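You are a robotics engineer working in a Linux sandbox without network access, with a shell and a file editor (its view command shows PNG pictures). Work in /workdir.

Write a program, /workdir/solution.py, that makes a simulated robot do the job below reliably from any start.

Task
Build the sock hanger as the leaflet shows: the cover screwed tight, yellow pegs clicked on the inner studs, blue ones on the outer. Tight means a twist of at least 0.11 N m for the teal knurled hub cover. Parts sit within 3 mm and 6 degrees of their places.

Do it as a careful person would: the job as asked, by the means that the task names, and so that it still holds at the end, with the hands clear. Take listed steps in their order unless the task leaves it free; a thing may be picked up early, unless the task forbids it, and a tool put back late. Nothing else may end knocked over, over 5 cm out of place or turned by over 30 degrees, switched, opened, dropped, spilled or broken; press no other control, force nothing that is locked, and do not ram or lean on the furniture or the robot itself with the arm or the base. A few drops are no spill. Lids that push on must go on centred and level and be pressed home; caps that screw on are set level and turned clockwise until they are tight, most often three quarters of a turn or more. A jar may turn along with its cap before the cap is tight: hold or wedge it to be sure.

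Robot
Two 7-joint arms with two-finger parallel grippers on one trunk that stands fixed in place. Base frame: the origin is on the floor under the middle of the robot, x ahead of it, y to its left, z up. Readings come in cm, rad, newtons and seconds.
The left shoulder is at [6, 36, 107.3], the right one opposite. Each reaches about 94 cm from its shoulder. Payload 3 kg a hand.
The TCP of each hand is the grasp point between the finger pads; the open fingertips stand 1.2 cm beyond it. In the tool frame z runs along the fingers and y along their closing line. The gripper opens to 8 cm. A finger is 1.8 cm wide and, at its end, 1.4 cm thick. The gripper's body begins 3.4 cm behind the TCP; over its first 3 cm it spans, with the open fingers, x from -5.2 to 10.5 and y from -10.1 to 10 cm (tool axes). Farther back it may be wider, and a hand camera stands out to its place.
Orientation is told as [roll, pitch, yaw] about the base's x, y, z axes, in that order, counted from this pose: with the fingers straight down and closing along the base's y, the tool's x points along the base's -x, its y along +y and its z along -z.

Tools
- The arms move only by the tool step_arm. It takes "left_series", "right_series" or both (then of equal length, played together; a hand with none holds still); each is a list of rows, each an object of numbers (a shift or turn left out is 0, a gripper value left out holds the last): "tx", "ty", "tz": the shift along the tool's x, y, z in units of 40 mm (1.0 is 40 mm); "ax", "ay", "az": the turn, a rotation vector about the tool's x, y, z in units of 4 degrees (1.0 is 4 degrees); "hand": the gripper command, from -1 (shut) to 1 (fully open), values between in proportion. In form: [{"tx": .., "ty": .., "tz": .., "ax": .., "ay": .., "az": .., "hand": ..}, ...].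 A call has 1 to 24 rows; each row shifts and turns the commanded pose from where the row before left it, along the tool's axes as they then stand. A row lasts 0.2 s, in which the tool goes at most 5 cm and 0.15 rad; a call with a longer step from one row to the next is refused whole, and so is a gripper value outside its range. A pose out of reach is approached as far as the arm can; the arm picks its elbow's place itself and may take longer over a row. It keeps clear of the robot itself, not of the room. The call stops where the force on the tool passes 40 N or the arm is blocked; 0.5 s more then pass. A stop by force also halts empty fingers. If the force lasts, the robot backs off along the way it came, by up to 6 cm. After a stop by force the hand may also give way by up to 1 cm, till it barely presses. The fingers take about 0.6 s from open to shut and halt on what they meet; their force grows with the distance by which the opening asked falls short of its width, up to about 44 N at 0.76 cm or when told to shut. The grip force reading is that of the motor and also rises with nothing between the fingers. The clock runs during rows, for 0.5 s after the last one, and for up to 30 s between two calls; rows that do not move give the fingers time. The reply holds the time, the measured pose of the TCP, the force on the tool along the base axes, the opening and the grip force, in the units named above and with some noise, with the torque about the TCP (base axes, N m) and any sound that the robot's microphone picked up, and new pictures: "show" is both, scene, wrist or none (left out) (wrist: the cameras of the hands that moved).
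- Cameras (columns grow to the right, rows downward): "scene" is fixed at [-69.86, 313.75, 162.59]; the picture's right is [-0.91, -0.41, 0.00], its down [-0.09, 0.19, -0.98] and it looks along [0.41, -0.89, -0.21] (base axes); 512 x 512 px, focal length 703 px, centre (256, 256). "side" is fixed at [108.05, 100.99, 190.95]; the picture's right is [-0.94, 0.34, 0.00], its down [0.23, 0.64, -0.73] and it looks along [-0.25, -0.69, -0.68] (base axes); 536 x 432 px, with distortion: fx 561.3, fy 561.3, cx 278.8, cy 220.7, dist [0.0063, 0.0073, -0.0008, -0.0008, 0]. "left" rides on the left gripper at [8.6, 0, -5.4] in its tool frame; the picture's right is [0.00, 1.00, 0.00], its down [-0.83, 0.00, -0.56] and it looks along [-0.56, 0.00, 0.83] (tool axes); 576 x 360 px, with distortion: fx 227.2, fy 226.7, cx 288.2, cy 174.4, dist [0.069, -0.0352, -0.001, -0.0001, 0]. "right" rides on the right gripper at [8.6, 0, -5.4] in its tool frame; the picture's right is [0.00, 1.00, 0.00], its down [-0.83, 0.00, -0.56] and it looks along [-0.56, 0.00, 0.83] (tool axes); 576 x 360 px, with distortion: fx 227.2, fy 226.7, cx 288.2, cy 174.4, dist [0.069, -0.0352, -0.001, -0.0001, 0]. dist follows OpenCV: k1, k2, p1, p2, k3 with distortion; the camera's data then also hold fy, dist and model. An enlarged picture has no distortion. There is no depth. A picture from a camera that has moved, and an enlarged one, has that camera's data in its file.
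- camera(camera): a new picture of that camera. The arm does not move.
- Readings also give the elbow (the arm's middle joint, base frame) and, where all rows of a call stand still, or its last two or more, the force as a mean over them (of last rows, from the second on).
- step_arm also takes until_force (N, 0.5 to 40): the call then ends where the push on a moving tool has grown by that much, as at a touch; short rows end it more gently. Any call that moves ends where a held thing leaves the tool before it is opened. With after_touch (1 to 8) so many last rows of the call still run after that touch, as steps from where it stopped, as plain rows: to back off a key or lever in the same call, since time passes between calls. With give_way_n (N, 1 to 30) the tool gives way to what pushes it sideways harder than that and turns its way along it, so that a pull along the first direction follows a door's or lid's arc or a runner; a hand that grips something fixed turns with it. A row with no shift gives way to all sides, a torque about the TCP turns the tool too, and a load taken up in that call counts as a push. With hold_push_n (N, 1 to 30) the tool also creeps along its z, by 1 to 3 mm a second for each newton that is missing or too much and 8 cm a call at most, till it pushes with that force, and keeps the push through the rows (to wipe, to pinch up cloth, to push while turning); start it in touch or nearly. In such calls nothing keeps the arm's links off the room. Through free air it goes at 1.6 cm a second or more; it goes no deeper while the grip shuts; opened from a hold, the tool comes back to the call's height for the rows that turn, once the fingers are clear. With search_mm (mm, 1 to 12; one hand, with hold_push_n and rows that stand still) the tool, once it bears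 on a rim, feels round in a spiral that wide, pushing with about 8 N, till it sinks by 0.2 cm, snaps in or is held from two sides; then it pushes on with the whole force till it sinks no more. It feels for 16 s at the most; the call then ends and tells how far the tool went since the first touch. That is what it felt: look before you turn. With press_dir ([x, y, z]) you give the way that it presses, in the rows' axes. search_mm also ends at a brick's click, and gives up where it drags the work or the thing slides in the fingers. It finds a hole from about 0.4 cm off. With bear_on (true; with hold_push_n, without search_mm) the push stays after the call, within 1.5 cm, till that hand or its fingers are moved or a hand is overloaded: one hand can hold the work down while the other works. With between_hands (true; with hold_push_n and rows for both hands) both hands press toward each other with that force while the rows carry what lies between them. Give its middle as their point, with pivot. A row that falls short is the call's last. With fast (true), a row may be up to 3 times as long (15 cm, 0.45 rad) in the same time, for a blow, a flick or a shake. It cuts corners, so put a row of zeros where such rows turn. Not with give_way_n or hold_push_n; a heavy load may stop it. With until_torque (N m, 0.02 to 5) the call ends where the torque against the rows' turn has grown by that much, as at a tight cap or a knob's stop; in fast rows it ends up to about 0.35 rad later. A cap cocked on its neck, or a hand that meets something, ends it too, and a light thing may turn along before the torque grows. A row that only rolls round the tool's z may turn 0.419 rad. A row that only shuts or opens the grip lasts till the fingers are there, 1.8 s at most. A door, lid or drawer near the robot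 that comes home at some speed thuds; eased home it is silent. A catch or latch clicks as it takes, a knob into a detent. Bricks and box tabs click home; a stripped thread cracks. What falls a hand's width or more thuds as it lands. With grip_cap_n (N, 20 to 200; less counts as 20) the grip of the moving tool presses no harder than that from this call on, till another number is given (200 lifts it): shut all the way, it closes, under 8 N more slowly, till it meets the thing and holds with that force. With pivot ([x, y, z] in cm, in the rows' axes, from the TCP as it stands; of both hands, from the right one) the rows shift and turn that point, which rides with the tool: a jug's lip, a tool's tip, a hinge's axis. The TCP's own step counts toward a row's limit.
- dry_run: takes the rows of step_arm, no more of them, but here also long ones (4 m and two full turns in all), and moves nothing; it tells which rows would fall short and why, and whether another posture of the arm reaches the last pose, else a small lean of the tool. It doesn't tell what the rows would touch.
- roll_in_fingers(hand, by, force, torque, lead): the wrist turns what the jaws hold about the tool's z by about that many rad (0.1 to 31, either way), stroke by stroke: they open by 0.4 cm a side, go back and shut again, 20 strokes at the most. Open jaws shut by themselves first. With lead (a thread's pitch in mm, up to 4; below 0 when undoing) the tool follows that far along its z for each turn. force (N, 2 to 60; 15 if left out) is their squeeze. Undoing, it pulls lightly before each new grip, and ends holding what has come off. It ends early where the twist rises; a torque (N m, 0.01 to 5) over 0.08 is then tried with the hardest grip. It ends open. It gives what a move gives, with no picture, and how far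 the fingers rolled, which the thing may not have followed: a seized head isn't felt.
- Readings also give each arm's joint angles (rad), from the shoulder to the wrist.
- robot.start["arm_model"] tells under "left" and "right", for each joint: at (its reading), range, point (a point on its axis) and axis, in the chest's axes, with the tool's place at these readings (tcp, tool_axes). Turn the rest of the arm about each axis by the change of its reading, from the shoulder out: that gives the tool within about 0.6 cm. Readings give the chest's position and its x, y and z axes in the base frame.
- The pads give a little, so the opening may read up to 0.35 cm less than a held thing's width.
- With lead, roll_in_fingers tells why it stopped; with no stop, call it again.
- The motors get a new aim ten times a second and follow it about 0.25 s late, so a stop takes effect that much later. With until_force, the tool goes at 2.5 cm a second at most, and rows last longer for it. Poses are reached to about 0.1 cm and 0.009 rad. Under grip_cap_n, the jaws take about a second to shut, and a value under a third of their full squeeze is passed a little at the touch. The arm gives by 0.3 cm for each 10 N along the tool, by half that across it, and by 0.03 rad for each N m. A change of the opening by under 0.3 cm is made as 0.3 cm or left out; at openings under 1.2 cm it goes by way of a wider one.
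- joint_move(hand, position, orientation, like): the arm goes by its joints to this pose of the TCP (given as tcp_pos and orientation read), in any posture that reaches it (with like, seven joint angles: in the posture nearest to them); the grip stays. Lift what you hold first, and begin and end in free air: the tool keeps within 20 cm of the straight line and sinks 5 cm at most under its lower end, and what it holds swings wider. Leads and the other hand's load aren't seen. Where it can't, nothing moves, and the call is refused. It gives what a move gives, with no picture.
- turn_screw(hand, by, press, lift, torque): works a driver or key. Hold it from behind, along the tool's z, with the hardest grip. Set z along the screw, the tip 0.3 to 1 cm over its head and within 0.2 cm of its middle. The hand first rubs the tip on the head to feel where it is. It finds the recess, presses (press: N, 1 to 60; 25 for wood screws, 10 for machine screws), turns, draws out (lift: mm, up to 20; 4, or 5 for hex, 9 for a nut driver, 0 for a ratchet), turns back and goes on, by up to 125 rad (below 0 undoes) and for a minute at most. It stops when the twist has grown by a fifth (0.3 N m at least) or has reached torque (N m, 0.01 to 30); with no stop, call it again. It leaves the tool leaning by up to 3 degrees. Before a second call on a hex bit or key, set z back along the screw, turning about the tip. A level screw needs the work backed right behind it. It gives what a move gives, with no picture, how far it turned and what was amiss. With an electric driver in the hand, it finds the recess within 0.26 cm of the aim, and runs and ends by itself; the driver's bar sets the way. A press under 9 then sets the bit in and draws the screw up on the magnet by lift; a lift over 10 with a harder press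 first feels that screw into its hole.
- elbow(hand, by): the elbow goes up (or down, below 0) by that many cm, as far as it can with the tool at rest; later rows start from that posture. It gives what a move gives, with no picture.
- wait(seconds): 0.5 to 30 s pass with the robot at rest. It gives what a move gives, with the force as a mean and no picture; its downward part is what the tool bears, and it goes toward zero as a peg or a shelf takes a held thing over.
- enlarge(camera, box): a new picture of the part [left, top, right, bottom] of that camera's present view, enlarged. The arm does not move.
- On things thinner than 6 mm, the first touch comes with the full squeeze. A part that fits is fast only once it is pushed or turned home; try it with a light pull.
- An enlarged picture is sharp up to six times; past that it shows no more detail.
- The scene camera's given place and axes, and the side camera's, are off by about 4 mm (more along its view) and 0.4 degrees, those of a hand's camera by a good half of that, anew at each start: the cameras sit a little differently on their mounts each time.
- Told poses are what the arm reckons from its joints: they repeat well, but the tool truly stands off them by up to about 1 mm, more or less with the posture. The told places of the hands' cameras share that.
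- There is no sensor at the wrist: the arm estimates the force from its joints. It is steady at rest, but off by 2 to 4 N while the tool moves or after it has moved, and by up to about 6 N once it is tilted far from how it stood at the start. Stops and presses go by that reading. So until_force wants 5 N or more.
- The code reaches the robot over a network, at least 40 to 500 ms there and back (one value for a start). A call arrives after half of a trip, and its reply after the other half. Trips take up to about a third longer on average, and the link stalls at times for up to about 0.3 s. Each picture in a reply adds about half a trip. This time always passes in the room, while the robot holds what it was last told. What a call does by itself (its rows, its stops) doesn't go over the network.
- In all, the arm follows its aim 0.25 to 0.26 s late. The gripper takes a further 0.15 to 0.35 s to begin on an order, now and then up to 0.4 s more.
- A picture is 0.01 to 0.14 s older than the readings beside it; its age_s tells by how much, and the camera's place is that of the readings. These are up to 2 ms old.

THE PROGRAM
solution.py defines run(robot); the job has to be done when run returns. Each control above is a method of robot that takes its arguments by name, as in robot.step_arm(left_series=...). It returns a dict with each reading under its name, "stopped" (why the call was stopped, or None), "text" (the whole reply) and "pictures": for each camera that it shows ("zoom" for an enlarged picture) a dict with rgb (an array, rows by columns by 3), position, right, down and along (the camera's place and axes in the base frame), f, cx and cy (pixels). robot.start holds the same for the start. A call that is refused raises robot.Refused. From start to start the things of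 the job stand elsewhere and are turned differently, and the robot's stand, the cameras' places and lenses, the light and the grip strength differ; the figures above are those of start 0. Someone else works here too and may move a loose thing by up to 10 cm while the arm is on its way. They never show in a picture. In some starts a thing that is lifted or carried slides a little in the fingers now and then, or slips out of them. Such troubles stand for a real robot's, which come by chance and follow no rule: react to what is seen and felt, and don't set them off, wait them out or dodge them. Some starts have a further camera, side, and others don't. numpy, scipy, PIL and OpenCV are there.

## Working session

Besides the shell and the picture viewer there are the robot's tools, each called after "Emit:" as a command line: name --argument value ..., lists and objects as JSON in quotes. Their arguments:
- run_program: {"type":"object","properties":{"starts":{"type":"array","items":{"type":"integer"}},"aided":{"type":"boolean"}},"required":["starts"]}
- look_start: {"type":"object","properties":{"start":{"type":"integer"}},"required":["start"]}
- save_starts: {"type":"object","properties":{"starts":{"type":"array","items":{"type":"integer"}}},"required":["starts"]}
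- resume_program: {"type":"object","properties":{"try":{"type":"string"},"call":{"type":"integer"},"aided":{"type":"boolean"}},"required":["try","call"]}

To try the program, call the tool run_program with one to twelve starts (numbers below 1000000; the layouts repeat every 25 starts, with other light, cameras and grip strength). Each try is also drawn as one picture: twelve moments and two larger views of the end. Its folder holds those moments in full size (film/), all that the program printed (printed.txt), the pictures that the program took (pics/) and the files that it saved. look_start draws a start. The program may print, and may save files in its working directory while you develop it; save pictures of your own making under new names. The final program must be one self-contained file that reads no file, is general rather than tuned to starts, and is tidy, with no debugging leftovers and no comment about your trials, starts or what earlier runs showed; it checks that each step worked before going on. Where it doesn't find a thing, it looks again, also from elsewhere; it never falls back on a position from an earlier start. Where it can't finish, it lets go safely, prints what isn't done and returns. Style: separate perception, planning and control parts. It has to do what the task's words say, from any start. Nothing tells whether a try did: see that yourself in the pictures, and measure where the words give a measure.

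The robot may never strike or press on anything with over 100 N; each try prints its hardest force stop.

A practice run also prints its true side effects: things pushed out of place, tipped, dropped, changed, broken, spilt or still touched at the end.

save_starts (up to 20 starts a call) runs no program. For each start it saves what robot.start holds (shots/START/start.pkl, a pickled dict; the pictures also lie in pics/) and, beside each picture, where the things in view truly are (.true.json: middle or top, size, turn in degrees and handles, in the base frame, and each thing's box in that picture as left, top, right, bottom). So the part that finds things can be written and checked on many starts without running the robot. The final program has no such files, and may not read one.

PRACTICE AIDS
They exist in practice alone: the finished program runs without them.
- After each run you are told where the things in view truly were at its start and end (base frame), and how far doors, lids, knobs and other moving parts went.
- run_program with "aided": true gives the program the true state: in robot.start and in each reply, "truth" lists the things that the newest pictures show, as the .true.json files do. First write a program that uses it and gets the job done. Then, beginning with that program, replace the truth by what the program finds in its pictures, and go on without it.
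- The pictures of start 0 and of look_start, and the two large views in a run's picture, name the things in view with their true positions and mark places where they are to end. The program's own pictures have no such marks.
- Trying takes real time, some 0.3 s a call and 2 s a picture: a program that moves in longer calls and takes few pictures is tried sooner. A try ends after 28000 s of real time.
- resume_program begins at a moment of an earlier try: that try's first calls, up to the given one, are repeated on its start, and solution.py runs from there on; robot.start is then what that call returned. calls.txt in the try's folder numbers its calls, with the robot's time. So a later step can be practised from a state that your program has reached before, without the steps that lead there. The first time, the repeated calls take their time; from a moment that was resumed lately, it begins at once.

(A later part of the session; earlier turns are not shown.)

```bash
cd /workdir && ls src dev runs && wc -l src/*.py dev/*.py
```

```text
dev:
base.py
dbg.py
e1.py
e2.py
e3.py
geo.py
lib.py
mk.sh
mont.py

runs:
003_start0
004_start0
005_start0
006_start0
007_start0
007_start1
007_start2
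008_start0

src:
00_head.py
10_geometry.py
20_shapes_core.py
25_parts.py
30_view.py
35_fit.py
50_control.py
   13 src/00_head.py
   63 src/10_geometry.py
   98 src/20_shapes_core.py
   67 src/25_parts.py
   74 src/30_view.py
  124 src/35_fit.py
  142 src/50_control.py
   50 dev/base.py
   40 dev/dbg.py
   35 dev/e1.py
   15 dev/e2.py
   34 dev/e3.py
   13 dev/geo.py
   55 dev/lib.py
   16 dev/mont.py
  839 total
```

```bash
cd /workdir && cat src/00_head.py src/10_geometry.py src/20_shapes_core.py src/25_parts.py
```

```text
"""Builds the sock hanger: six arms into the hub, the cover screwed tight, then the pegs.

Units are cm, rad and newtons. Poses are 4 x 4 matrices in the robot's base frame.
"""

import itertools
import math

import cv2
import numpy as np
from scipy.spatial import ConvexHull
from scipy.spatial.transform import Rotation

# ============================================================================
# Geometry
# ============================================================================

UP = np.array([0.0, 0.0, 1.0])


def rotation(vector):
    return cv2.Rodrigues(np.asarray(vector, float))[0]


def rotvec(matrix):
    return Rotation.from_matrix(matrix).as_rotvec()


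def frame(position=(0, 0, 0), axes=None):
    """A 4 x 4 pose."""
    pose = np.eye(4)
    pose[:3, 3] = position
    if axes is not None:
        pose[:3, :3] = axes
    return pose


def flat_frame(x, y, z, yaw):
    return frame((x, y, z), rotation((0, 0, yaw)))


def twist_frame(twist):
    return frame(twist[:3], rotation(twist[3:]))


def inverse(pose):
    return frame(-pose[:3, :3].T @ pose[:3, 3], pose[:3, :3].T)


def apply(pose, points):
    return np.asarray(points, float) @ pose[:3, :3].T + pose[:3, 3]


def shifted(pose, x=0.0, y=0.0, z=0.0):
    """The pose moved along the base axes."""
    return frame((x, y, z)) @ pose


def yaw_of(pose):
    return math.atan2(pose[1, 0], pose[0, 0])


def wrap(angle, period=2 * math.pi):
    return (angle + period / 2) % period - period / 2


def heading(angle):
    return np.array([math.cos(angle), math.sin(angle)])


def gap(a, b):
    """Distance (cm) and angle (rad) between two poses."""
    change = inverse(a) @ b
    return np.linalg.norm(change[:3, 3]), np.linalg.norm(rotvec(change[:3, :3]))


class Shape:
    """A rigid part as a union of convex pieces, with the edges that a camera can trace.

    `solids` are traced and hide what lies behind them, `marks` (flat outlines such as the
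    mouth of a hole) are only traced, `screens` only hide.
    """

    def __init__(self, solids=(), marks=(), screens=()):
        self.hulls, corners, ends, normals, owners = [], [], [], [], []
        count = 0
        for points in solids:
            hull = ConvexHull(points)
            for face, beside in enumerate(hull.neighbors):
                for k, other in enumerate(beside):
                    pair = hull.equations[[face, other], :3]
                    if other > face and pair[0] @ pair[1] < 0.9999:
                        ends.append(np.delete(hull.simplices[face], k) + count)
                        normals.append(pair)
                        owners.append(len(self.hulls))
            self.hulls.append(np.unique(hull.equations.round(6), axis=0))
            corners.append(points)
            count += len(points)
        for points in marks:
            for k in range(len(points)):
                ends.append(np.array([k, (k + 1) % len(points)]) + count)
                normals.append([UP, UP])
                owners.append(-1)
            corners.append(points)
            count += len(points)
        for points in screens:
            self.hulls.append(np.unique(ConvexHull(points).equations.round(6), axis=0))
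            corners.append(points)
        self.corners = np.vstack(corners)
        self.ends, self.normals, self.owners = np.array(ends), np.array(normals), np.array(owners)
        if ends:
            self.sharp = ((self.normals[:, 0] * self.normals[:, 1]).sum(1) < 0.8) | (self.owners < 0)

    def hides(self, points, eye, margin=-0.004):
        """Which points (own frame) are hidden from the eye by this shape."""
        hidden = np.zeros(len(points), bool)
        for planes in self.hulls:
            start = points @ planes[:, :3].T + planes[:, 3] - margin
            slope = (planes[:, :3] @ eye + planes[:, 3] - margin) - start
            with np.errstate(divide="ignore", invalid="ignore"):
                cross = -start / slope
            enter = np.where(slope < 0, cross, 0.0).max(1)
            leave = np.where(slope >= 0, cross, 1.0).min(1)
            hidden |= np.maximum(enter, 0.0) < np.minimum(leave, 1.0)
        return hidden

    def trace(self, view, pose, blockers=(), spacing=5.0, everywhere=False):
        """Points on the visible edges: (edge index, fraction along it, own-frame point, tangent)."""
        eye = apply(inverse(pose), view.position)
        a, b = self.corners[self.ends[:, 0]], self.corners[self.ends[:, 1]]
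        facing = (self.normals * (eye - a)[:, None]).sum(2) > 0
        edges = np.flatnonzero((facing[:, 0] != facing[:, 1]) | (self.sharp & facing.all(1)))
        length = np.linalg.norm(view.project(apply(pose, a[edges])) - view.project(apply(pose, b[edges])), axis=1)
        total = np.cumsum(np.minimum(length, 2000.0))
        at = np.arange(spacing / 2, total[-1], spacing)
        which = np.searchsorted(total, at)
        part = ((total[which] - at) / np.minimum(length[which], 2000.0))[:, None]
        edges = edges[which]
        points = a[edges] + part * (b[edges] - a[edges])
        world = apply(pose, points)
        keep = view.covers(world) | everywhere
        edges, part, points, world = edges[keep], part[keep], points[keep], world[keep]
        keep = ~self.hides(points, eye)
        for k, planes in enumerate(self.hulls):
            buried = (points @ planes[:, :3].T + planes[:, 3]).max(1) < 0.005
            keep &= ~buried | (self.owners[edges] == k) | (self.owners[edges] < 0)
        for shape, place in list(blockers) + view.blockers:
            back = inverse(place)
            keep &= ~shape.hides(apply(back, world), apply(back, view.position), margin=0.06)
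        tangents = b[edges] - a[edges]
        tangents /= np.linalg.norm(tangents, axis=1, keepdims=True)
        return edges[keep], part[keep], points[keep], tangents[keep]


def box(x0, x1, y0, y1, z0, z1):
    return np.array([(x, y, z) for x in (x0, x1) for y in (y0, y1) for z in (z0, z1)], float)


def ring(radius, z, centre=(0, 0), sides=20):
    a = np.arange(sides) * 2 * math.pi / sides
    radius *= 2 / (1 + math.cos(math.pi / sides))
    return np.stack([centre[0] + radius * np.cos(a), centre[1] + radius * np.sin(a), np.full(sides, z)], 1)


def lathe(profile, centre=(0, 0), sides=20):
    """A convex body of revolution from (radius, height) pairs."""
    return np.vstack([ring(r, z, centre, sides) for r, z in profile])


def slab(outline, half):
    """An (x, z) outline drawn out to both sides in y."""
    return np.array([(x, y, z) for x, z in outline for y in (-half, half)], float)


# Dimensions of the parts. Each part's origin is at its underside: the hub's and the cover's on
# their axis (the hub's x along the spoke that lies 30 degrees clockwise of the hook), an arm's
# under its hole with x along it, a peg's in its socket with x across its wide side.
SPOKES = 6
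HUB_RADIUS, PIN_CIRCLE, POST_TOP, HOOK_TIP = 5.0, 3.1, 2.8, 14.2
ARM_ROOT, ARM_END, ARM_SIDE, STUD_TOP = -0.9, 12.7, 1.4, 2.3
STUDS = {"yellow": 5.7, "blue": 11.5}
COVER_RADIUS, COVER_TOP, KNOB_WIDTH = 4.15, 2.1, 3.0
PEG_TOP, PEG_THICKNESS, PEG_WIDTH = 6.4, 1.2, 1.56
BOARD_HALF, BOARD_TOP = (10.0, 7.5), 0.8
SEATS = [np.array([x, y, BOARD_TOP]) for x in (-7.5, -2.5, 2.5, 7.5) for y in (-5.5, 0.0, 5.5)]
STAR_RADIUS = PIN_CIRCLE + ARM_END


def spoke_frame(index):
    """The place of an arm in the hub's frame."""
    return flat_frame(0, 0, 0, index * 2 * math.pi / SPOKES) @ frame((PIN_CIRCLE, 0, 0))


def hub_pieces():
    pieces = [lathe([(4.97, 0), (4.97, 0.34)], sides=32), lathe([(1.19, 0.1), (1.19, 1.26)], sides=24),
              lathe([(0.4, 0.5), (0.4, POST_TOP - 0.11), (0.3, POST_TOP - 0.02)], sides=16)]
    wedge = [(x, y, z) for x, y in ((1.72, 0), (4.585, 1.745), (4.945, 0), (4.585, -1.745)) for z in (0.1, 0.89)]
    for k in range(SPOKES):
        pieces.append(apply(spoke_frame(k), lathe([(0.36, 0.1), (0.36, 1.19), (0.28, 1.27)], sides=16)))
        pieces.append(apply(flat_frame(0, 0, 0, (k + 0.5) * math.pi / 3), wedge))
    return pieces


def arm_pieces():
    pieces = [box(ARM_ROOT, 2.11, -0.7, 0.7, 0.4, ARM_SIDE), box(2.11, ARM_END - 0.03, -0.68, 0.68, 0.08, 1.35)]
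    return pieces + [lathe([(0.3, 1.0), (0.3, 2.21), (0.22, 2.29)], (x, 0), 16) for x in STUDS.values()]


def cover_pieces():
    return [lathe([(COVER_RADIUS, 0), (COVER_RADIUS, 0.27)], sides=40),
            lathe([(1.52, 0.1), (1.52, COVER_TOP - 0.14), (1.42, COVER_TOP - 0.04)], sides=32)]


def peg_pieces():
    head = [(side * x, z) for side in (1, -1) for x, z in ((0.72, 3.55), (0.78, 4.9), (0.37, PEG_TOP))]
    legs = [[(side * x, z) for x, z in ((0.75, 1.4), (1.02, 1.4), (0.72, 3.55), (0.2, 3.55))] for side in (1, -1)]
    return [lathe([(0.66, 0), (0.66, 1.15), (0.23, 1.4)], sides=24), lathe([(0.23, 1.39), (0.23, 3.55)], sides=12),
            slab(head, 0.585)] + [slab(leg, 0.585) for leg in legs]


HUB = Shape(hub_pieces())
ARM = Shape(arm_pieces(), marks=[ring(0.4, ARM_SIDE)])
COVER = Shape(cover_pieces())
PEG = Shape(peg_pieces())
BOARD = Shape([box(-BOARD_HALF[0], BOARD_HALF[0], -BOARD_HALF[1], BOARD_HALF[1], 0, BOARD_TOP)])

# The gripper, in its tool frame.
FINGERTIP, FINGER_HALF, FINGER_THICKNESS = 1.2, 0.9, 1.4


def gripper_pieces(opening):
    pieces = [box(-2.3, 2.3, -10.2, 10.2, -10, -3.4), box(-5.2, -2.3, -1.8, 1.8, -8, -3.6)]
    for side in (1, -1):
        inner = opening / 2
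        pad = box(-FINGER_HALF, FINGER_HALF, inner, inner + FINGER_THICKNESS, -0.6, FINGERTIP)
        stem = np.vstack([box(-0.95, 0.95, inner + 0.6, inner + 1.45, -0.7, -0.6),
                          box(-1.1, 1.1, inner + 1.0, inner + 2.65, -3.4, -2.2)])
        pieces += [pad * (1, side, 1), stem * (1, side, 1)]
    return pieces
```

```bash
cd /workdir && cat src/30_view.py src/35_fit.py src/50_control.py
```

```text
class View:
    """One picture with its camera; `mount` corrects the told place and axes of the camera."""

    def __init__(self, picture, mount=np.zeros(6), blockers=()):
        self.rgb = np.ascontiguousarray(picture["rgb"])
        self.told = frame(picture["position"], np.array([picture[k] for k in ("right", "down", "along")]).T)
        self.focal = np.array([picture["f"], picture.get("fy", picture["f"])], float)
        self.centre = np.array([picture["cx"], picture["cy"]], float) - 0.5
        self.dist = np.array(picture["dist"], float) if "dist" in picture else None
        self.size = np.array(self.rgb.shape[1::-1])
        self.blockers = list(blockers)
        self.smooth = cv2.GaussianBlur(self.rgb.astype(np.float32), (0, 0), 0.8)
        self.remount(mount)

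    def remount(self, mount):
        self.pose = self.told @ twist_frame(mount)
        self.position = self.pose[:3, 3]

    def local(self, points):
        return (points - self.position) @ self.pose[:3, :3]

    def project(self, points):
        local = self.local(np.asarray(points, float))
        depth = np.maximum(local[..., 2], 0.5)
        x, y = local[..., 0] / depth, local[..., 1] / depth
        if self.dist is not None:
            k1, k2, p1, p2, k3 = self.dist
            r2 = np.minimum(x * x + y * y, 2.4)
            gain = 1 + r2 * (k1 + r2 * (k2 + r2 * k3))
            x, y = (x * gain + 2 * p1 * x * y + p2 * (r2 + 2 * x * x),
                    y * gain + p1 * (r2 + 2 * y * y) + 2 * p2 * x * y)
        return np.stack([x, y], -1) * self.focal + self.centre

    def covers(self, points, border=4):
        pixels = self.project(points)
        return (self.local(points)[..., 2] > 1) & ((pixels > border) & (pixels < self.size - 1 - border)).all(-1)

    def scale(self, point):
        """Pixels per cm at that point."""
        return self.focal[0] / max(self.local(np.asarray(point, float))[2], 1.0)

    def sample(self, pixels, image=None):
        """Colours at an (n, m, 2) array of pixels."""
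        pixels = pixels.astype(np.float32)
        return cv2.remap(self.smooth if image is None else image, pixels[..., 0], pixels[..., 1],
                         cv2.INTER_LINEAR, borderMode=cv2.BORDER_REPLICATE)


def edge_normals(view, pose, points, tangents):
    """Pixels of own-frame points, and the unit vectors across and along their edges."""
    pixels = view.project(apply(pose, points))
    along = view.project(apply(pose, points + 0.01 * tangents)) - pixels
    along /= np.linalg.norm(along, axis=1, keepdims=True) + 1e-9
    return pixels, along[:, ::-1] * (1, -1), along


def find_edges(view, pixels, across, along, reach):
    """For each pixel the offset to the best image edge within reach, and that edge's strength."""
    span = int(math.ceil(reach * 1.5)) + 2
    steps = np.arange(-span, span + 1)
    line = pixels[:, None] + steps[None, :, None] * across[:, None]
    profile = sum(view.sample(line + k * along[:, None]) for k in (-2.5, -1.25, 0, 1.25, 2.5)) / 5
    profile = np.sqrt(profile + 8.0) * 22
    strength = np.linalg.norm(profile[:, 2:] - profile[:, :-2], axis=2) / 2
    left, middle, right = strength[:, :-2], strength[:, 1:-1], strength[:, 2:]
    steps = steps[2:-2]
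    merit = np.where((middle >= left) & (middle >= right), middle, 0) * np.exp(-(steps / reach) ** 2)
    best = merit.argmax(1)
    rows = np.arange(len(best))
    left, middle, right = left[rows, best], middle[rows, best], right[rows, best]
    fine = np.clip(0.5 * (left - right) / np.minimum(left - 2 * middle + right, -1e-6), -0.5, 0.5)
    return steps[best] + fine, np.where(merit[rows, best] > 0, middle, 0.0)


class Fit:
    """A fitted pose; `support` is the share of the part's visible edges that the picture confirms."""

    def __init__(self, pose, support, count):
        self.pose, self.support, self.count = pose, support, count


ON_TABLE = (2.0, 2.0, 0.03, 0.0, 0.0, 0.3)
STAGES = (0.3, 0.2, 0.12, 0.07, 0.04, 0.03)


def match_edges(shape, pose, view, reach, blockers=()):
    """Own-frame edge points with their pixels, normals, offsets to the image edges and weights."""
    points, tangents = shape.trace(view, pose, blockers, spacing=4.0)[2:]
    if len(points) == 0:
        return None
    pixels, across, along = edge_normals(view, pose, points, tangents)
    reach = max(reach * view.scale(apply(pose, points.mean(0))), 1.6)
    offset, strength = find_edges(view, pixels, across, along, reach)
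    return points, pixels, across, offset, np.clip((strength - 1.5) / 6, 0, 1), reach


def robust_step(slopes, offsets, weights, widths, drift, sigma):
    """The parameter step that best explains the offsets, under a Gaussian prior."""
    step = np.zeros(len(sigma))
    for _ in range(5):
        weight = weights / (1 + ((offsets - slopes @ step) / widths) ** 2) ** 2 / (20 + 10 * widths ** 2)
        step = np.linalg.solve(slopes.T @ (slopes * weight[:, None]) + np.diag(sigma ** -2.0),
                               slopes.T @ (weight * offsets) - drift / sigma ** 2)
    return step


def fit_pose(shape, start, views, sigma=ON_TABLE, stages=STAGES, blockers=(), pivot=(0, 0, 0)):
    """Refines a pose on image edges; sigma is the freedom along and about the part's own axes."""
    sigma = np.array(sigma, float)
    free = np.flatnonzero(sigma)
    twist = np.zeros(6)

    def placed(change):
        return start @ frame(pivot) @ twist_frame(change) @ frame(-np.array(pivot, float))

    for reach in stages:
        rows = []
        for view in views:
            found = match_edges(shape, placed(twist), view, reach, blockers)
            if found:
                points, pixels, across, offset, weight, width = found
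                slopes = [((view.project(apply(placed(twist + 1e-4 * np.eye(6)[k]), points)) - pixels) * across).sum(1)
                          for k in free]
                rows.append((np.array(slopes).T / 1e-4, offset, weight, np.full(len(offset), 0.5 * width)))
        if not rows:
            return Fit(start, 0.0, 0)
        twist[free] += robust_step(*map(np.concatenate, zip(*rows)), twist[free], sigma[free])
    return rate_pose(shape, placed(twist), views, blockers)


def rate_pose(shape, pose, views, blockers=()):
    hits = []
    for view in views:
        found = match_edges(shape, pose, view, 0.12, blockers)
        if found:
            hits.append(found[4] * (np.abs(found[3]) < max(0.4 * found[5], 1.0)))
    hits = np.concatenate(hits) if hits else np.zeros(0)
    return Fit(pose, float(hits.mean()) if len(hits) else 0.0, len(hits))


def search_pose(shape, start, view, spans, step, blockers=(), pivot=(0, 0, 0), lever=5.0):
    """The best pose on a grid round the start; spans are half widths along and about the own axes."""
    points, tangents = shape.trace(view, start, blockers, spacing=6.0)[2:]
    if len(points) < 10:
        return start
    pick = np.linspace(0, len(points) - 1, min(len(points), 300)).astype(int)
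    points, tangents = points[pick], tangents[pick]
    across = edge_normals(view, start, points, tangents)[1].astype(np.float32)
    blur = max(0.5 * step * view.scale(apply(start, points.mean(0))), 0.7)
    image = cv2.GaussianBlur(np.sqrt(view.smooth + 8.0) * 22, (0, 0), blur)
    slope_u, slope_v = (cv2.Sobel(image, cv2.CV_32F, a, b) * (blur / 8) for a, b in ((1, 0), (0, 1)))
    axes = [np.linspace(-span, span, 2 * int(math.ceil(span * (1 if k < 3 else lever) / step)) + 1)
            for k, span in enumerate(spans)]
    shifts = np.array(list(itertools.product(*axes[:3])))
    best = (-np.inf, start)
    for turn in itertools.product(*axes[3:]):
        turned = (points - pivot) @ rotation(turn).T + pivot
        pixels = view.project(apply(start, turned[None] + shifts[:, None]))
        du, dv = view.sample(pixels, slope_u), view.sample(pixels, slope_v)
        square = np.linalg.norm(du * across[:, :1] + dv * across[:, 1:], axis=2)
        skew = np.linalg.norm(du * across[:, 1:] - dv * across[:, :1], axis=2)
        score = (np.maximum(square - skew, 0) / (square + 10)).mean(1)
        k = score.argmax()
        if score[k] > best[0]:
            best = (score[k], start @ frame(shifts[k] + pivot, rotation(turn)) @ frame(-np.array(pivot, float)))
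    return best[1]


def fit_mount(shape, poses, views, mount):
    """The camera's error on its mount, and the part's pose, from several views of one resting part."""
    count = len(views)
    sigma = np.array([0.3] * 3 + [0.004] * 3 + [3.0, 3.0, 3.0, 0.5] + [0.03] * (3 * count))
    start = poses[0]
    state = np.concatenate([mount, np.zeros(4 + 3 * count)])

    def arrange(values, k):
        views[k].remount(values[:6])
        return shifted(start @ flat_frame(*values[6:10]), *values[10 + 3 * k:13 + 3 * k])

    for stage, reach in enumerate((0.06, 0.08, 0.06, 0.04, 0.03, 0.03)):
        rows = []
        for k, view in enumerate(views):
            pose = arrange(state, k)
            points, pixels, across, offset, weight, width = match_edges(shape, pose if stage else poses[k], view, reach)
            target = pixels + offset[:, None] * across
            pixels = view.project(apply(pose, points))
            slopes = []
            for nudge in 1e-4 * np.eye(len(state)):
                moved = apply(arrange(state + nudge, k), points)
                slopes.append(((view.project(moved) - pixels) * across).sum(1) / 1e-4)
            rows.append((np.array(slopes).T, ((target - pixels) * across).sum(1), weight,
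                         np.full(len(offset), 0.5 * width if stage else 15.0)))
        state += robust_step(*map(np.concatenate, zip(*rows)), state, sigma)
    for view in views:
        view.remount(state[:6])
    return state[:6], start @ flat_frame(*state[6:10])


# ============================================================================
# Control
# ============================================================================

FINGERS_DOWN = np.diag([-1.0, 1.0, -1.0])
CAMERA_IN_TOOL = frame((8.6, 0, -5.4), np.array([[0, 1, 0], [-0.8267, 0, -0.5626], [-0.5626, 0, 0.8267]]).T)
FULL_OPENING = 8.0


def tool_pose(position, yaw, lean=0.0):
    """Fingers down, the camera on the side opposite to `yaw`; a lean lifts the camera's side."""
    return frame(position, rotation((0, 0, yaw)) @ rotation((0, lean, 0)) @ FINGERS_DOWN)


def tool_angles(pose):
    """The yaw and the lean of a tool pose."""
    yaw = math.atan2(-pose[0, 1], pose[1, 1])
    return yaw, math.atan2(-heading(yaw) @ pose[:2, 2], -pose[2, 2])


class Hand:
    """One arm with its gripper and camera."""

    def __init__(self, rig, side):
        self.rig, self.robot, self.side = rig, rig.robot, side
        start = rig.reading
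        self.shoulder = np.array(start["chest position"]) + start["arm_model"][side]["point"][0]
        self.wrist_middle = -0.785 if side == "left" else 0.785
        self.lens = {k: v for k, v in start["pictures"][side].items()}
        self.mount = np.zeros(6)

    def read(self, name):
        return self.rig.reading[f"{self.side}_{name}"]

    @property
    def pose(self):
        turn = Rotation.from_euler("xyz", self.read("orientation")).as_matrix()
        return frame(self.read("tcp_pos"), turn @ FINGERS_DOWN)

    @property
    def position(self):
        return np.array(self.read("tcp_pos"), float)

    @property
    def width(self):
        return self.read("grip_width")

    @property
    def force(self):
        return np.array(self.read("force"), float)

    def bearing(self, position):
        return math.atan2(position[1] - self.shoulder[1], position[0] - self.shoulder[0])

    def wrist_turn(self, pose):
        """How far the last joint stands from the middle of its range."""
        return wrap(tool_angles(pose)[0] - self.bearing(pose[:3, 3]) - self.wrist_middle)

    def slack(self, pose):
        """How many cm are left before the arm is stretched at this pose."""
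        flange = pose[:3, 3] - 20.7 * pose[:3, 2] - self.shoulder
        along = flange @ pose[:3, 2]
        return 71.9 - math.hypot(math.sqrt(max(flange @ flange - along ** 2, 0.0)) - 8.8, along)

    def reaches(self, pose, slack=1.0):
        return self.slack(pose) >= slack and abs(self.wrist_turn(pose)) < 2.75

    def path(self, start, goal, step):
        """Poses from start to goal, turning the wrist the way that its range allows."""
        (yaw0, lean0), (yaw1, lean1) = tool_angles(start), tool_angles(goal)
        turn = (self.wrist_turn(goal) + self.bearing(goal[:3, 3])) - (self.wrist_turn(start) + self.bearing(start[:3, 3]))
        if abs(wrap(yaw1 - yaw0)) < 0.3 and abs(self.wrist_turn(start)) > 2.6 and abs(self.wrist_turn(goal)) > 2.6:
            turn = wrap(yaw1 - yaw0)
        rolls = [rotvec(tool_pose(p[:3, 3], *tool_angles(p))[:3, :3].T @ p[:3, :3]) for p in (start, goal)]
        shift = goal[:3, 3] - start[:3, 3]
        angle = math.hypot(turn, lean1 - lean0) + np.linalg.norm(rolls[1] - rolls[0])
        count = max(1, math.ceil(np.linalg.norm(shift) / step), math.ceil(angle / min(0.14, 0.06 * step)))
        return [tool_pose(start[:3, 3] + t * shift, yaw0 + t * turn, lean0 + t * (lean1 - lean0))
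                @ frame(axes=rotation(rolls[0] + t * (rolls[1] - rolls[0])))
                for t in np.arange(1, count + 1) / count]

    def step(self, rows, **options):
        return self.rig.call("step_arm", **{f"{self.side}_series": rows}, **options)

    def move(self, *goals, step=4.5, opening=None, rest=0, **options):
        """Goes through the poses by `step` cm a row; tells whether nothing stopped it."""
        poses = [self.pose]
        for goal in goals:
            poses += self.path(poses[-1], goal, step)
        poses += poses[-1:] * rest
        for first in range(1, len(poses), 24):
            rows, last = [], self.pose
            for pose in poses[first:first + 24]:
                change = inverse(last) @ pose
                values = np.concatenate([change[:3, 3] / 4, np.degrees(rotvec(change[:3, :3])) / 4])
                rows.append(dict(zip(("tx", "ty", "tz", "ax", "ay", "az"), map(float, values))))
                if opening is not None:
                    rows[-1]["hand"] = 2 * opening / FULL_OPENING - 1
                last = pose
            if self.step(rows, **options)["stopped"]:
                return False
        return True

    def open(self, opening):
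        self.step([{"hand": 2 * opening / FULL_OPENING - 1}])

    def view_of(self, picture):
        fingers = Shape(screens=gripper_pieces(self.width))
        view = View(picture, self.mount)
        view.tool = view.told @ inverse(CAMERA_IN_TOOL)
        view.blockers = [(fingers, view.tool)]
        return view

    def picture(self):
        return self.view_of(self.rig.call("camera", camera=self.side)["pictures"][self.side])

    def close_up(self, points, border=0.5):
        """An enlarged picture that holds these points."""
        camera = self.pose @ CAMERA_IN_TOOL
        wide = View(dict(self.lens, position=camera[:3, 3], right=camera[:3, 0], down=camera[:3, 1],
                         along=camera[:3, 2]), self.mount)
        pixels = np.clip(wide.project(points), 0, wide.size)
        half = np.ptp(pixels, axis=0) / 2 + border * wide.scale(np.mean(points, axis=0))
        half = wide.size / 2 * np.clip((2 * half / wide.size).max(), 1 / 6, 1)
        middle = np.clip((pixels.min(0) + pixels.max(0)) / 2, half, wide.size - half)
        corners = [int(v) for v in np.concatenate([middle - half, middle + half]).round()]
        return self.view_of(self.rig.call("enlarge", camera=self.side, box=corners)["pictures"]["zoom"])


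class Rig:
    """The robot with its latest readings."""

    def __init__(self, robot):
        self.robot, self.reading = robot, dict(robot.start)
        self.left, self.right = Hand(self, "left"), Hand(self, "right")

    def call(self, name, **arguments):
        reply = getattr(self.robot, name)(**arguments)
        self.reading.update(reply)
        return reply
```

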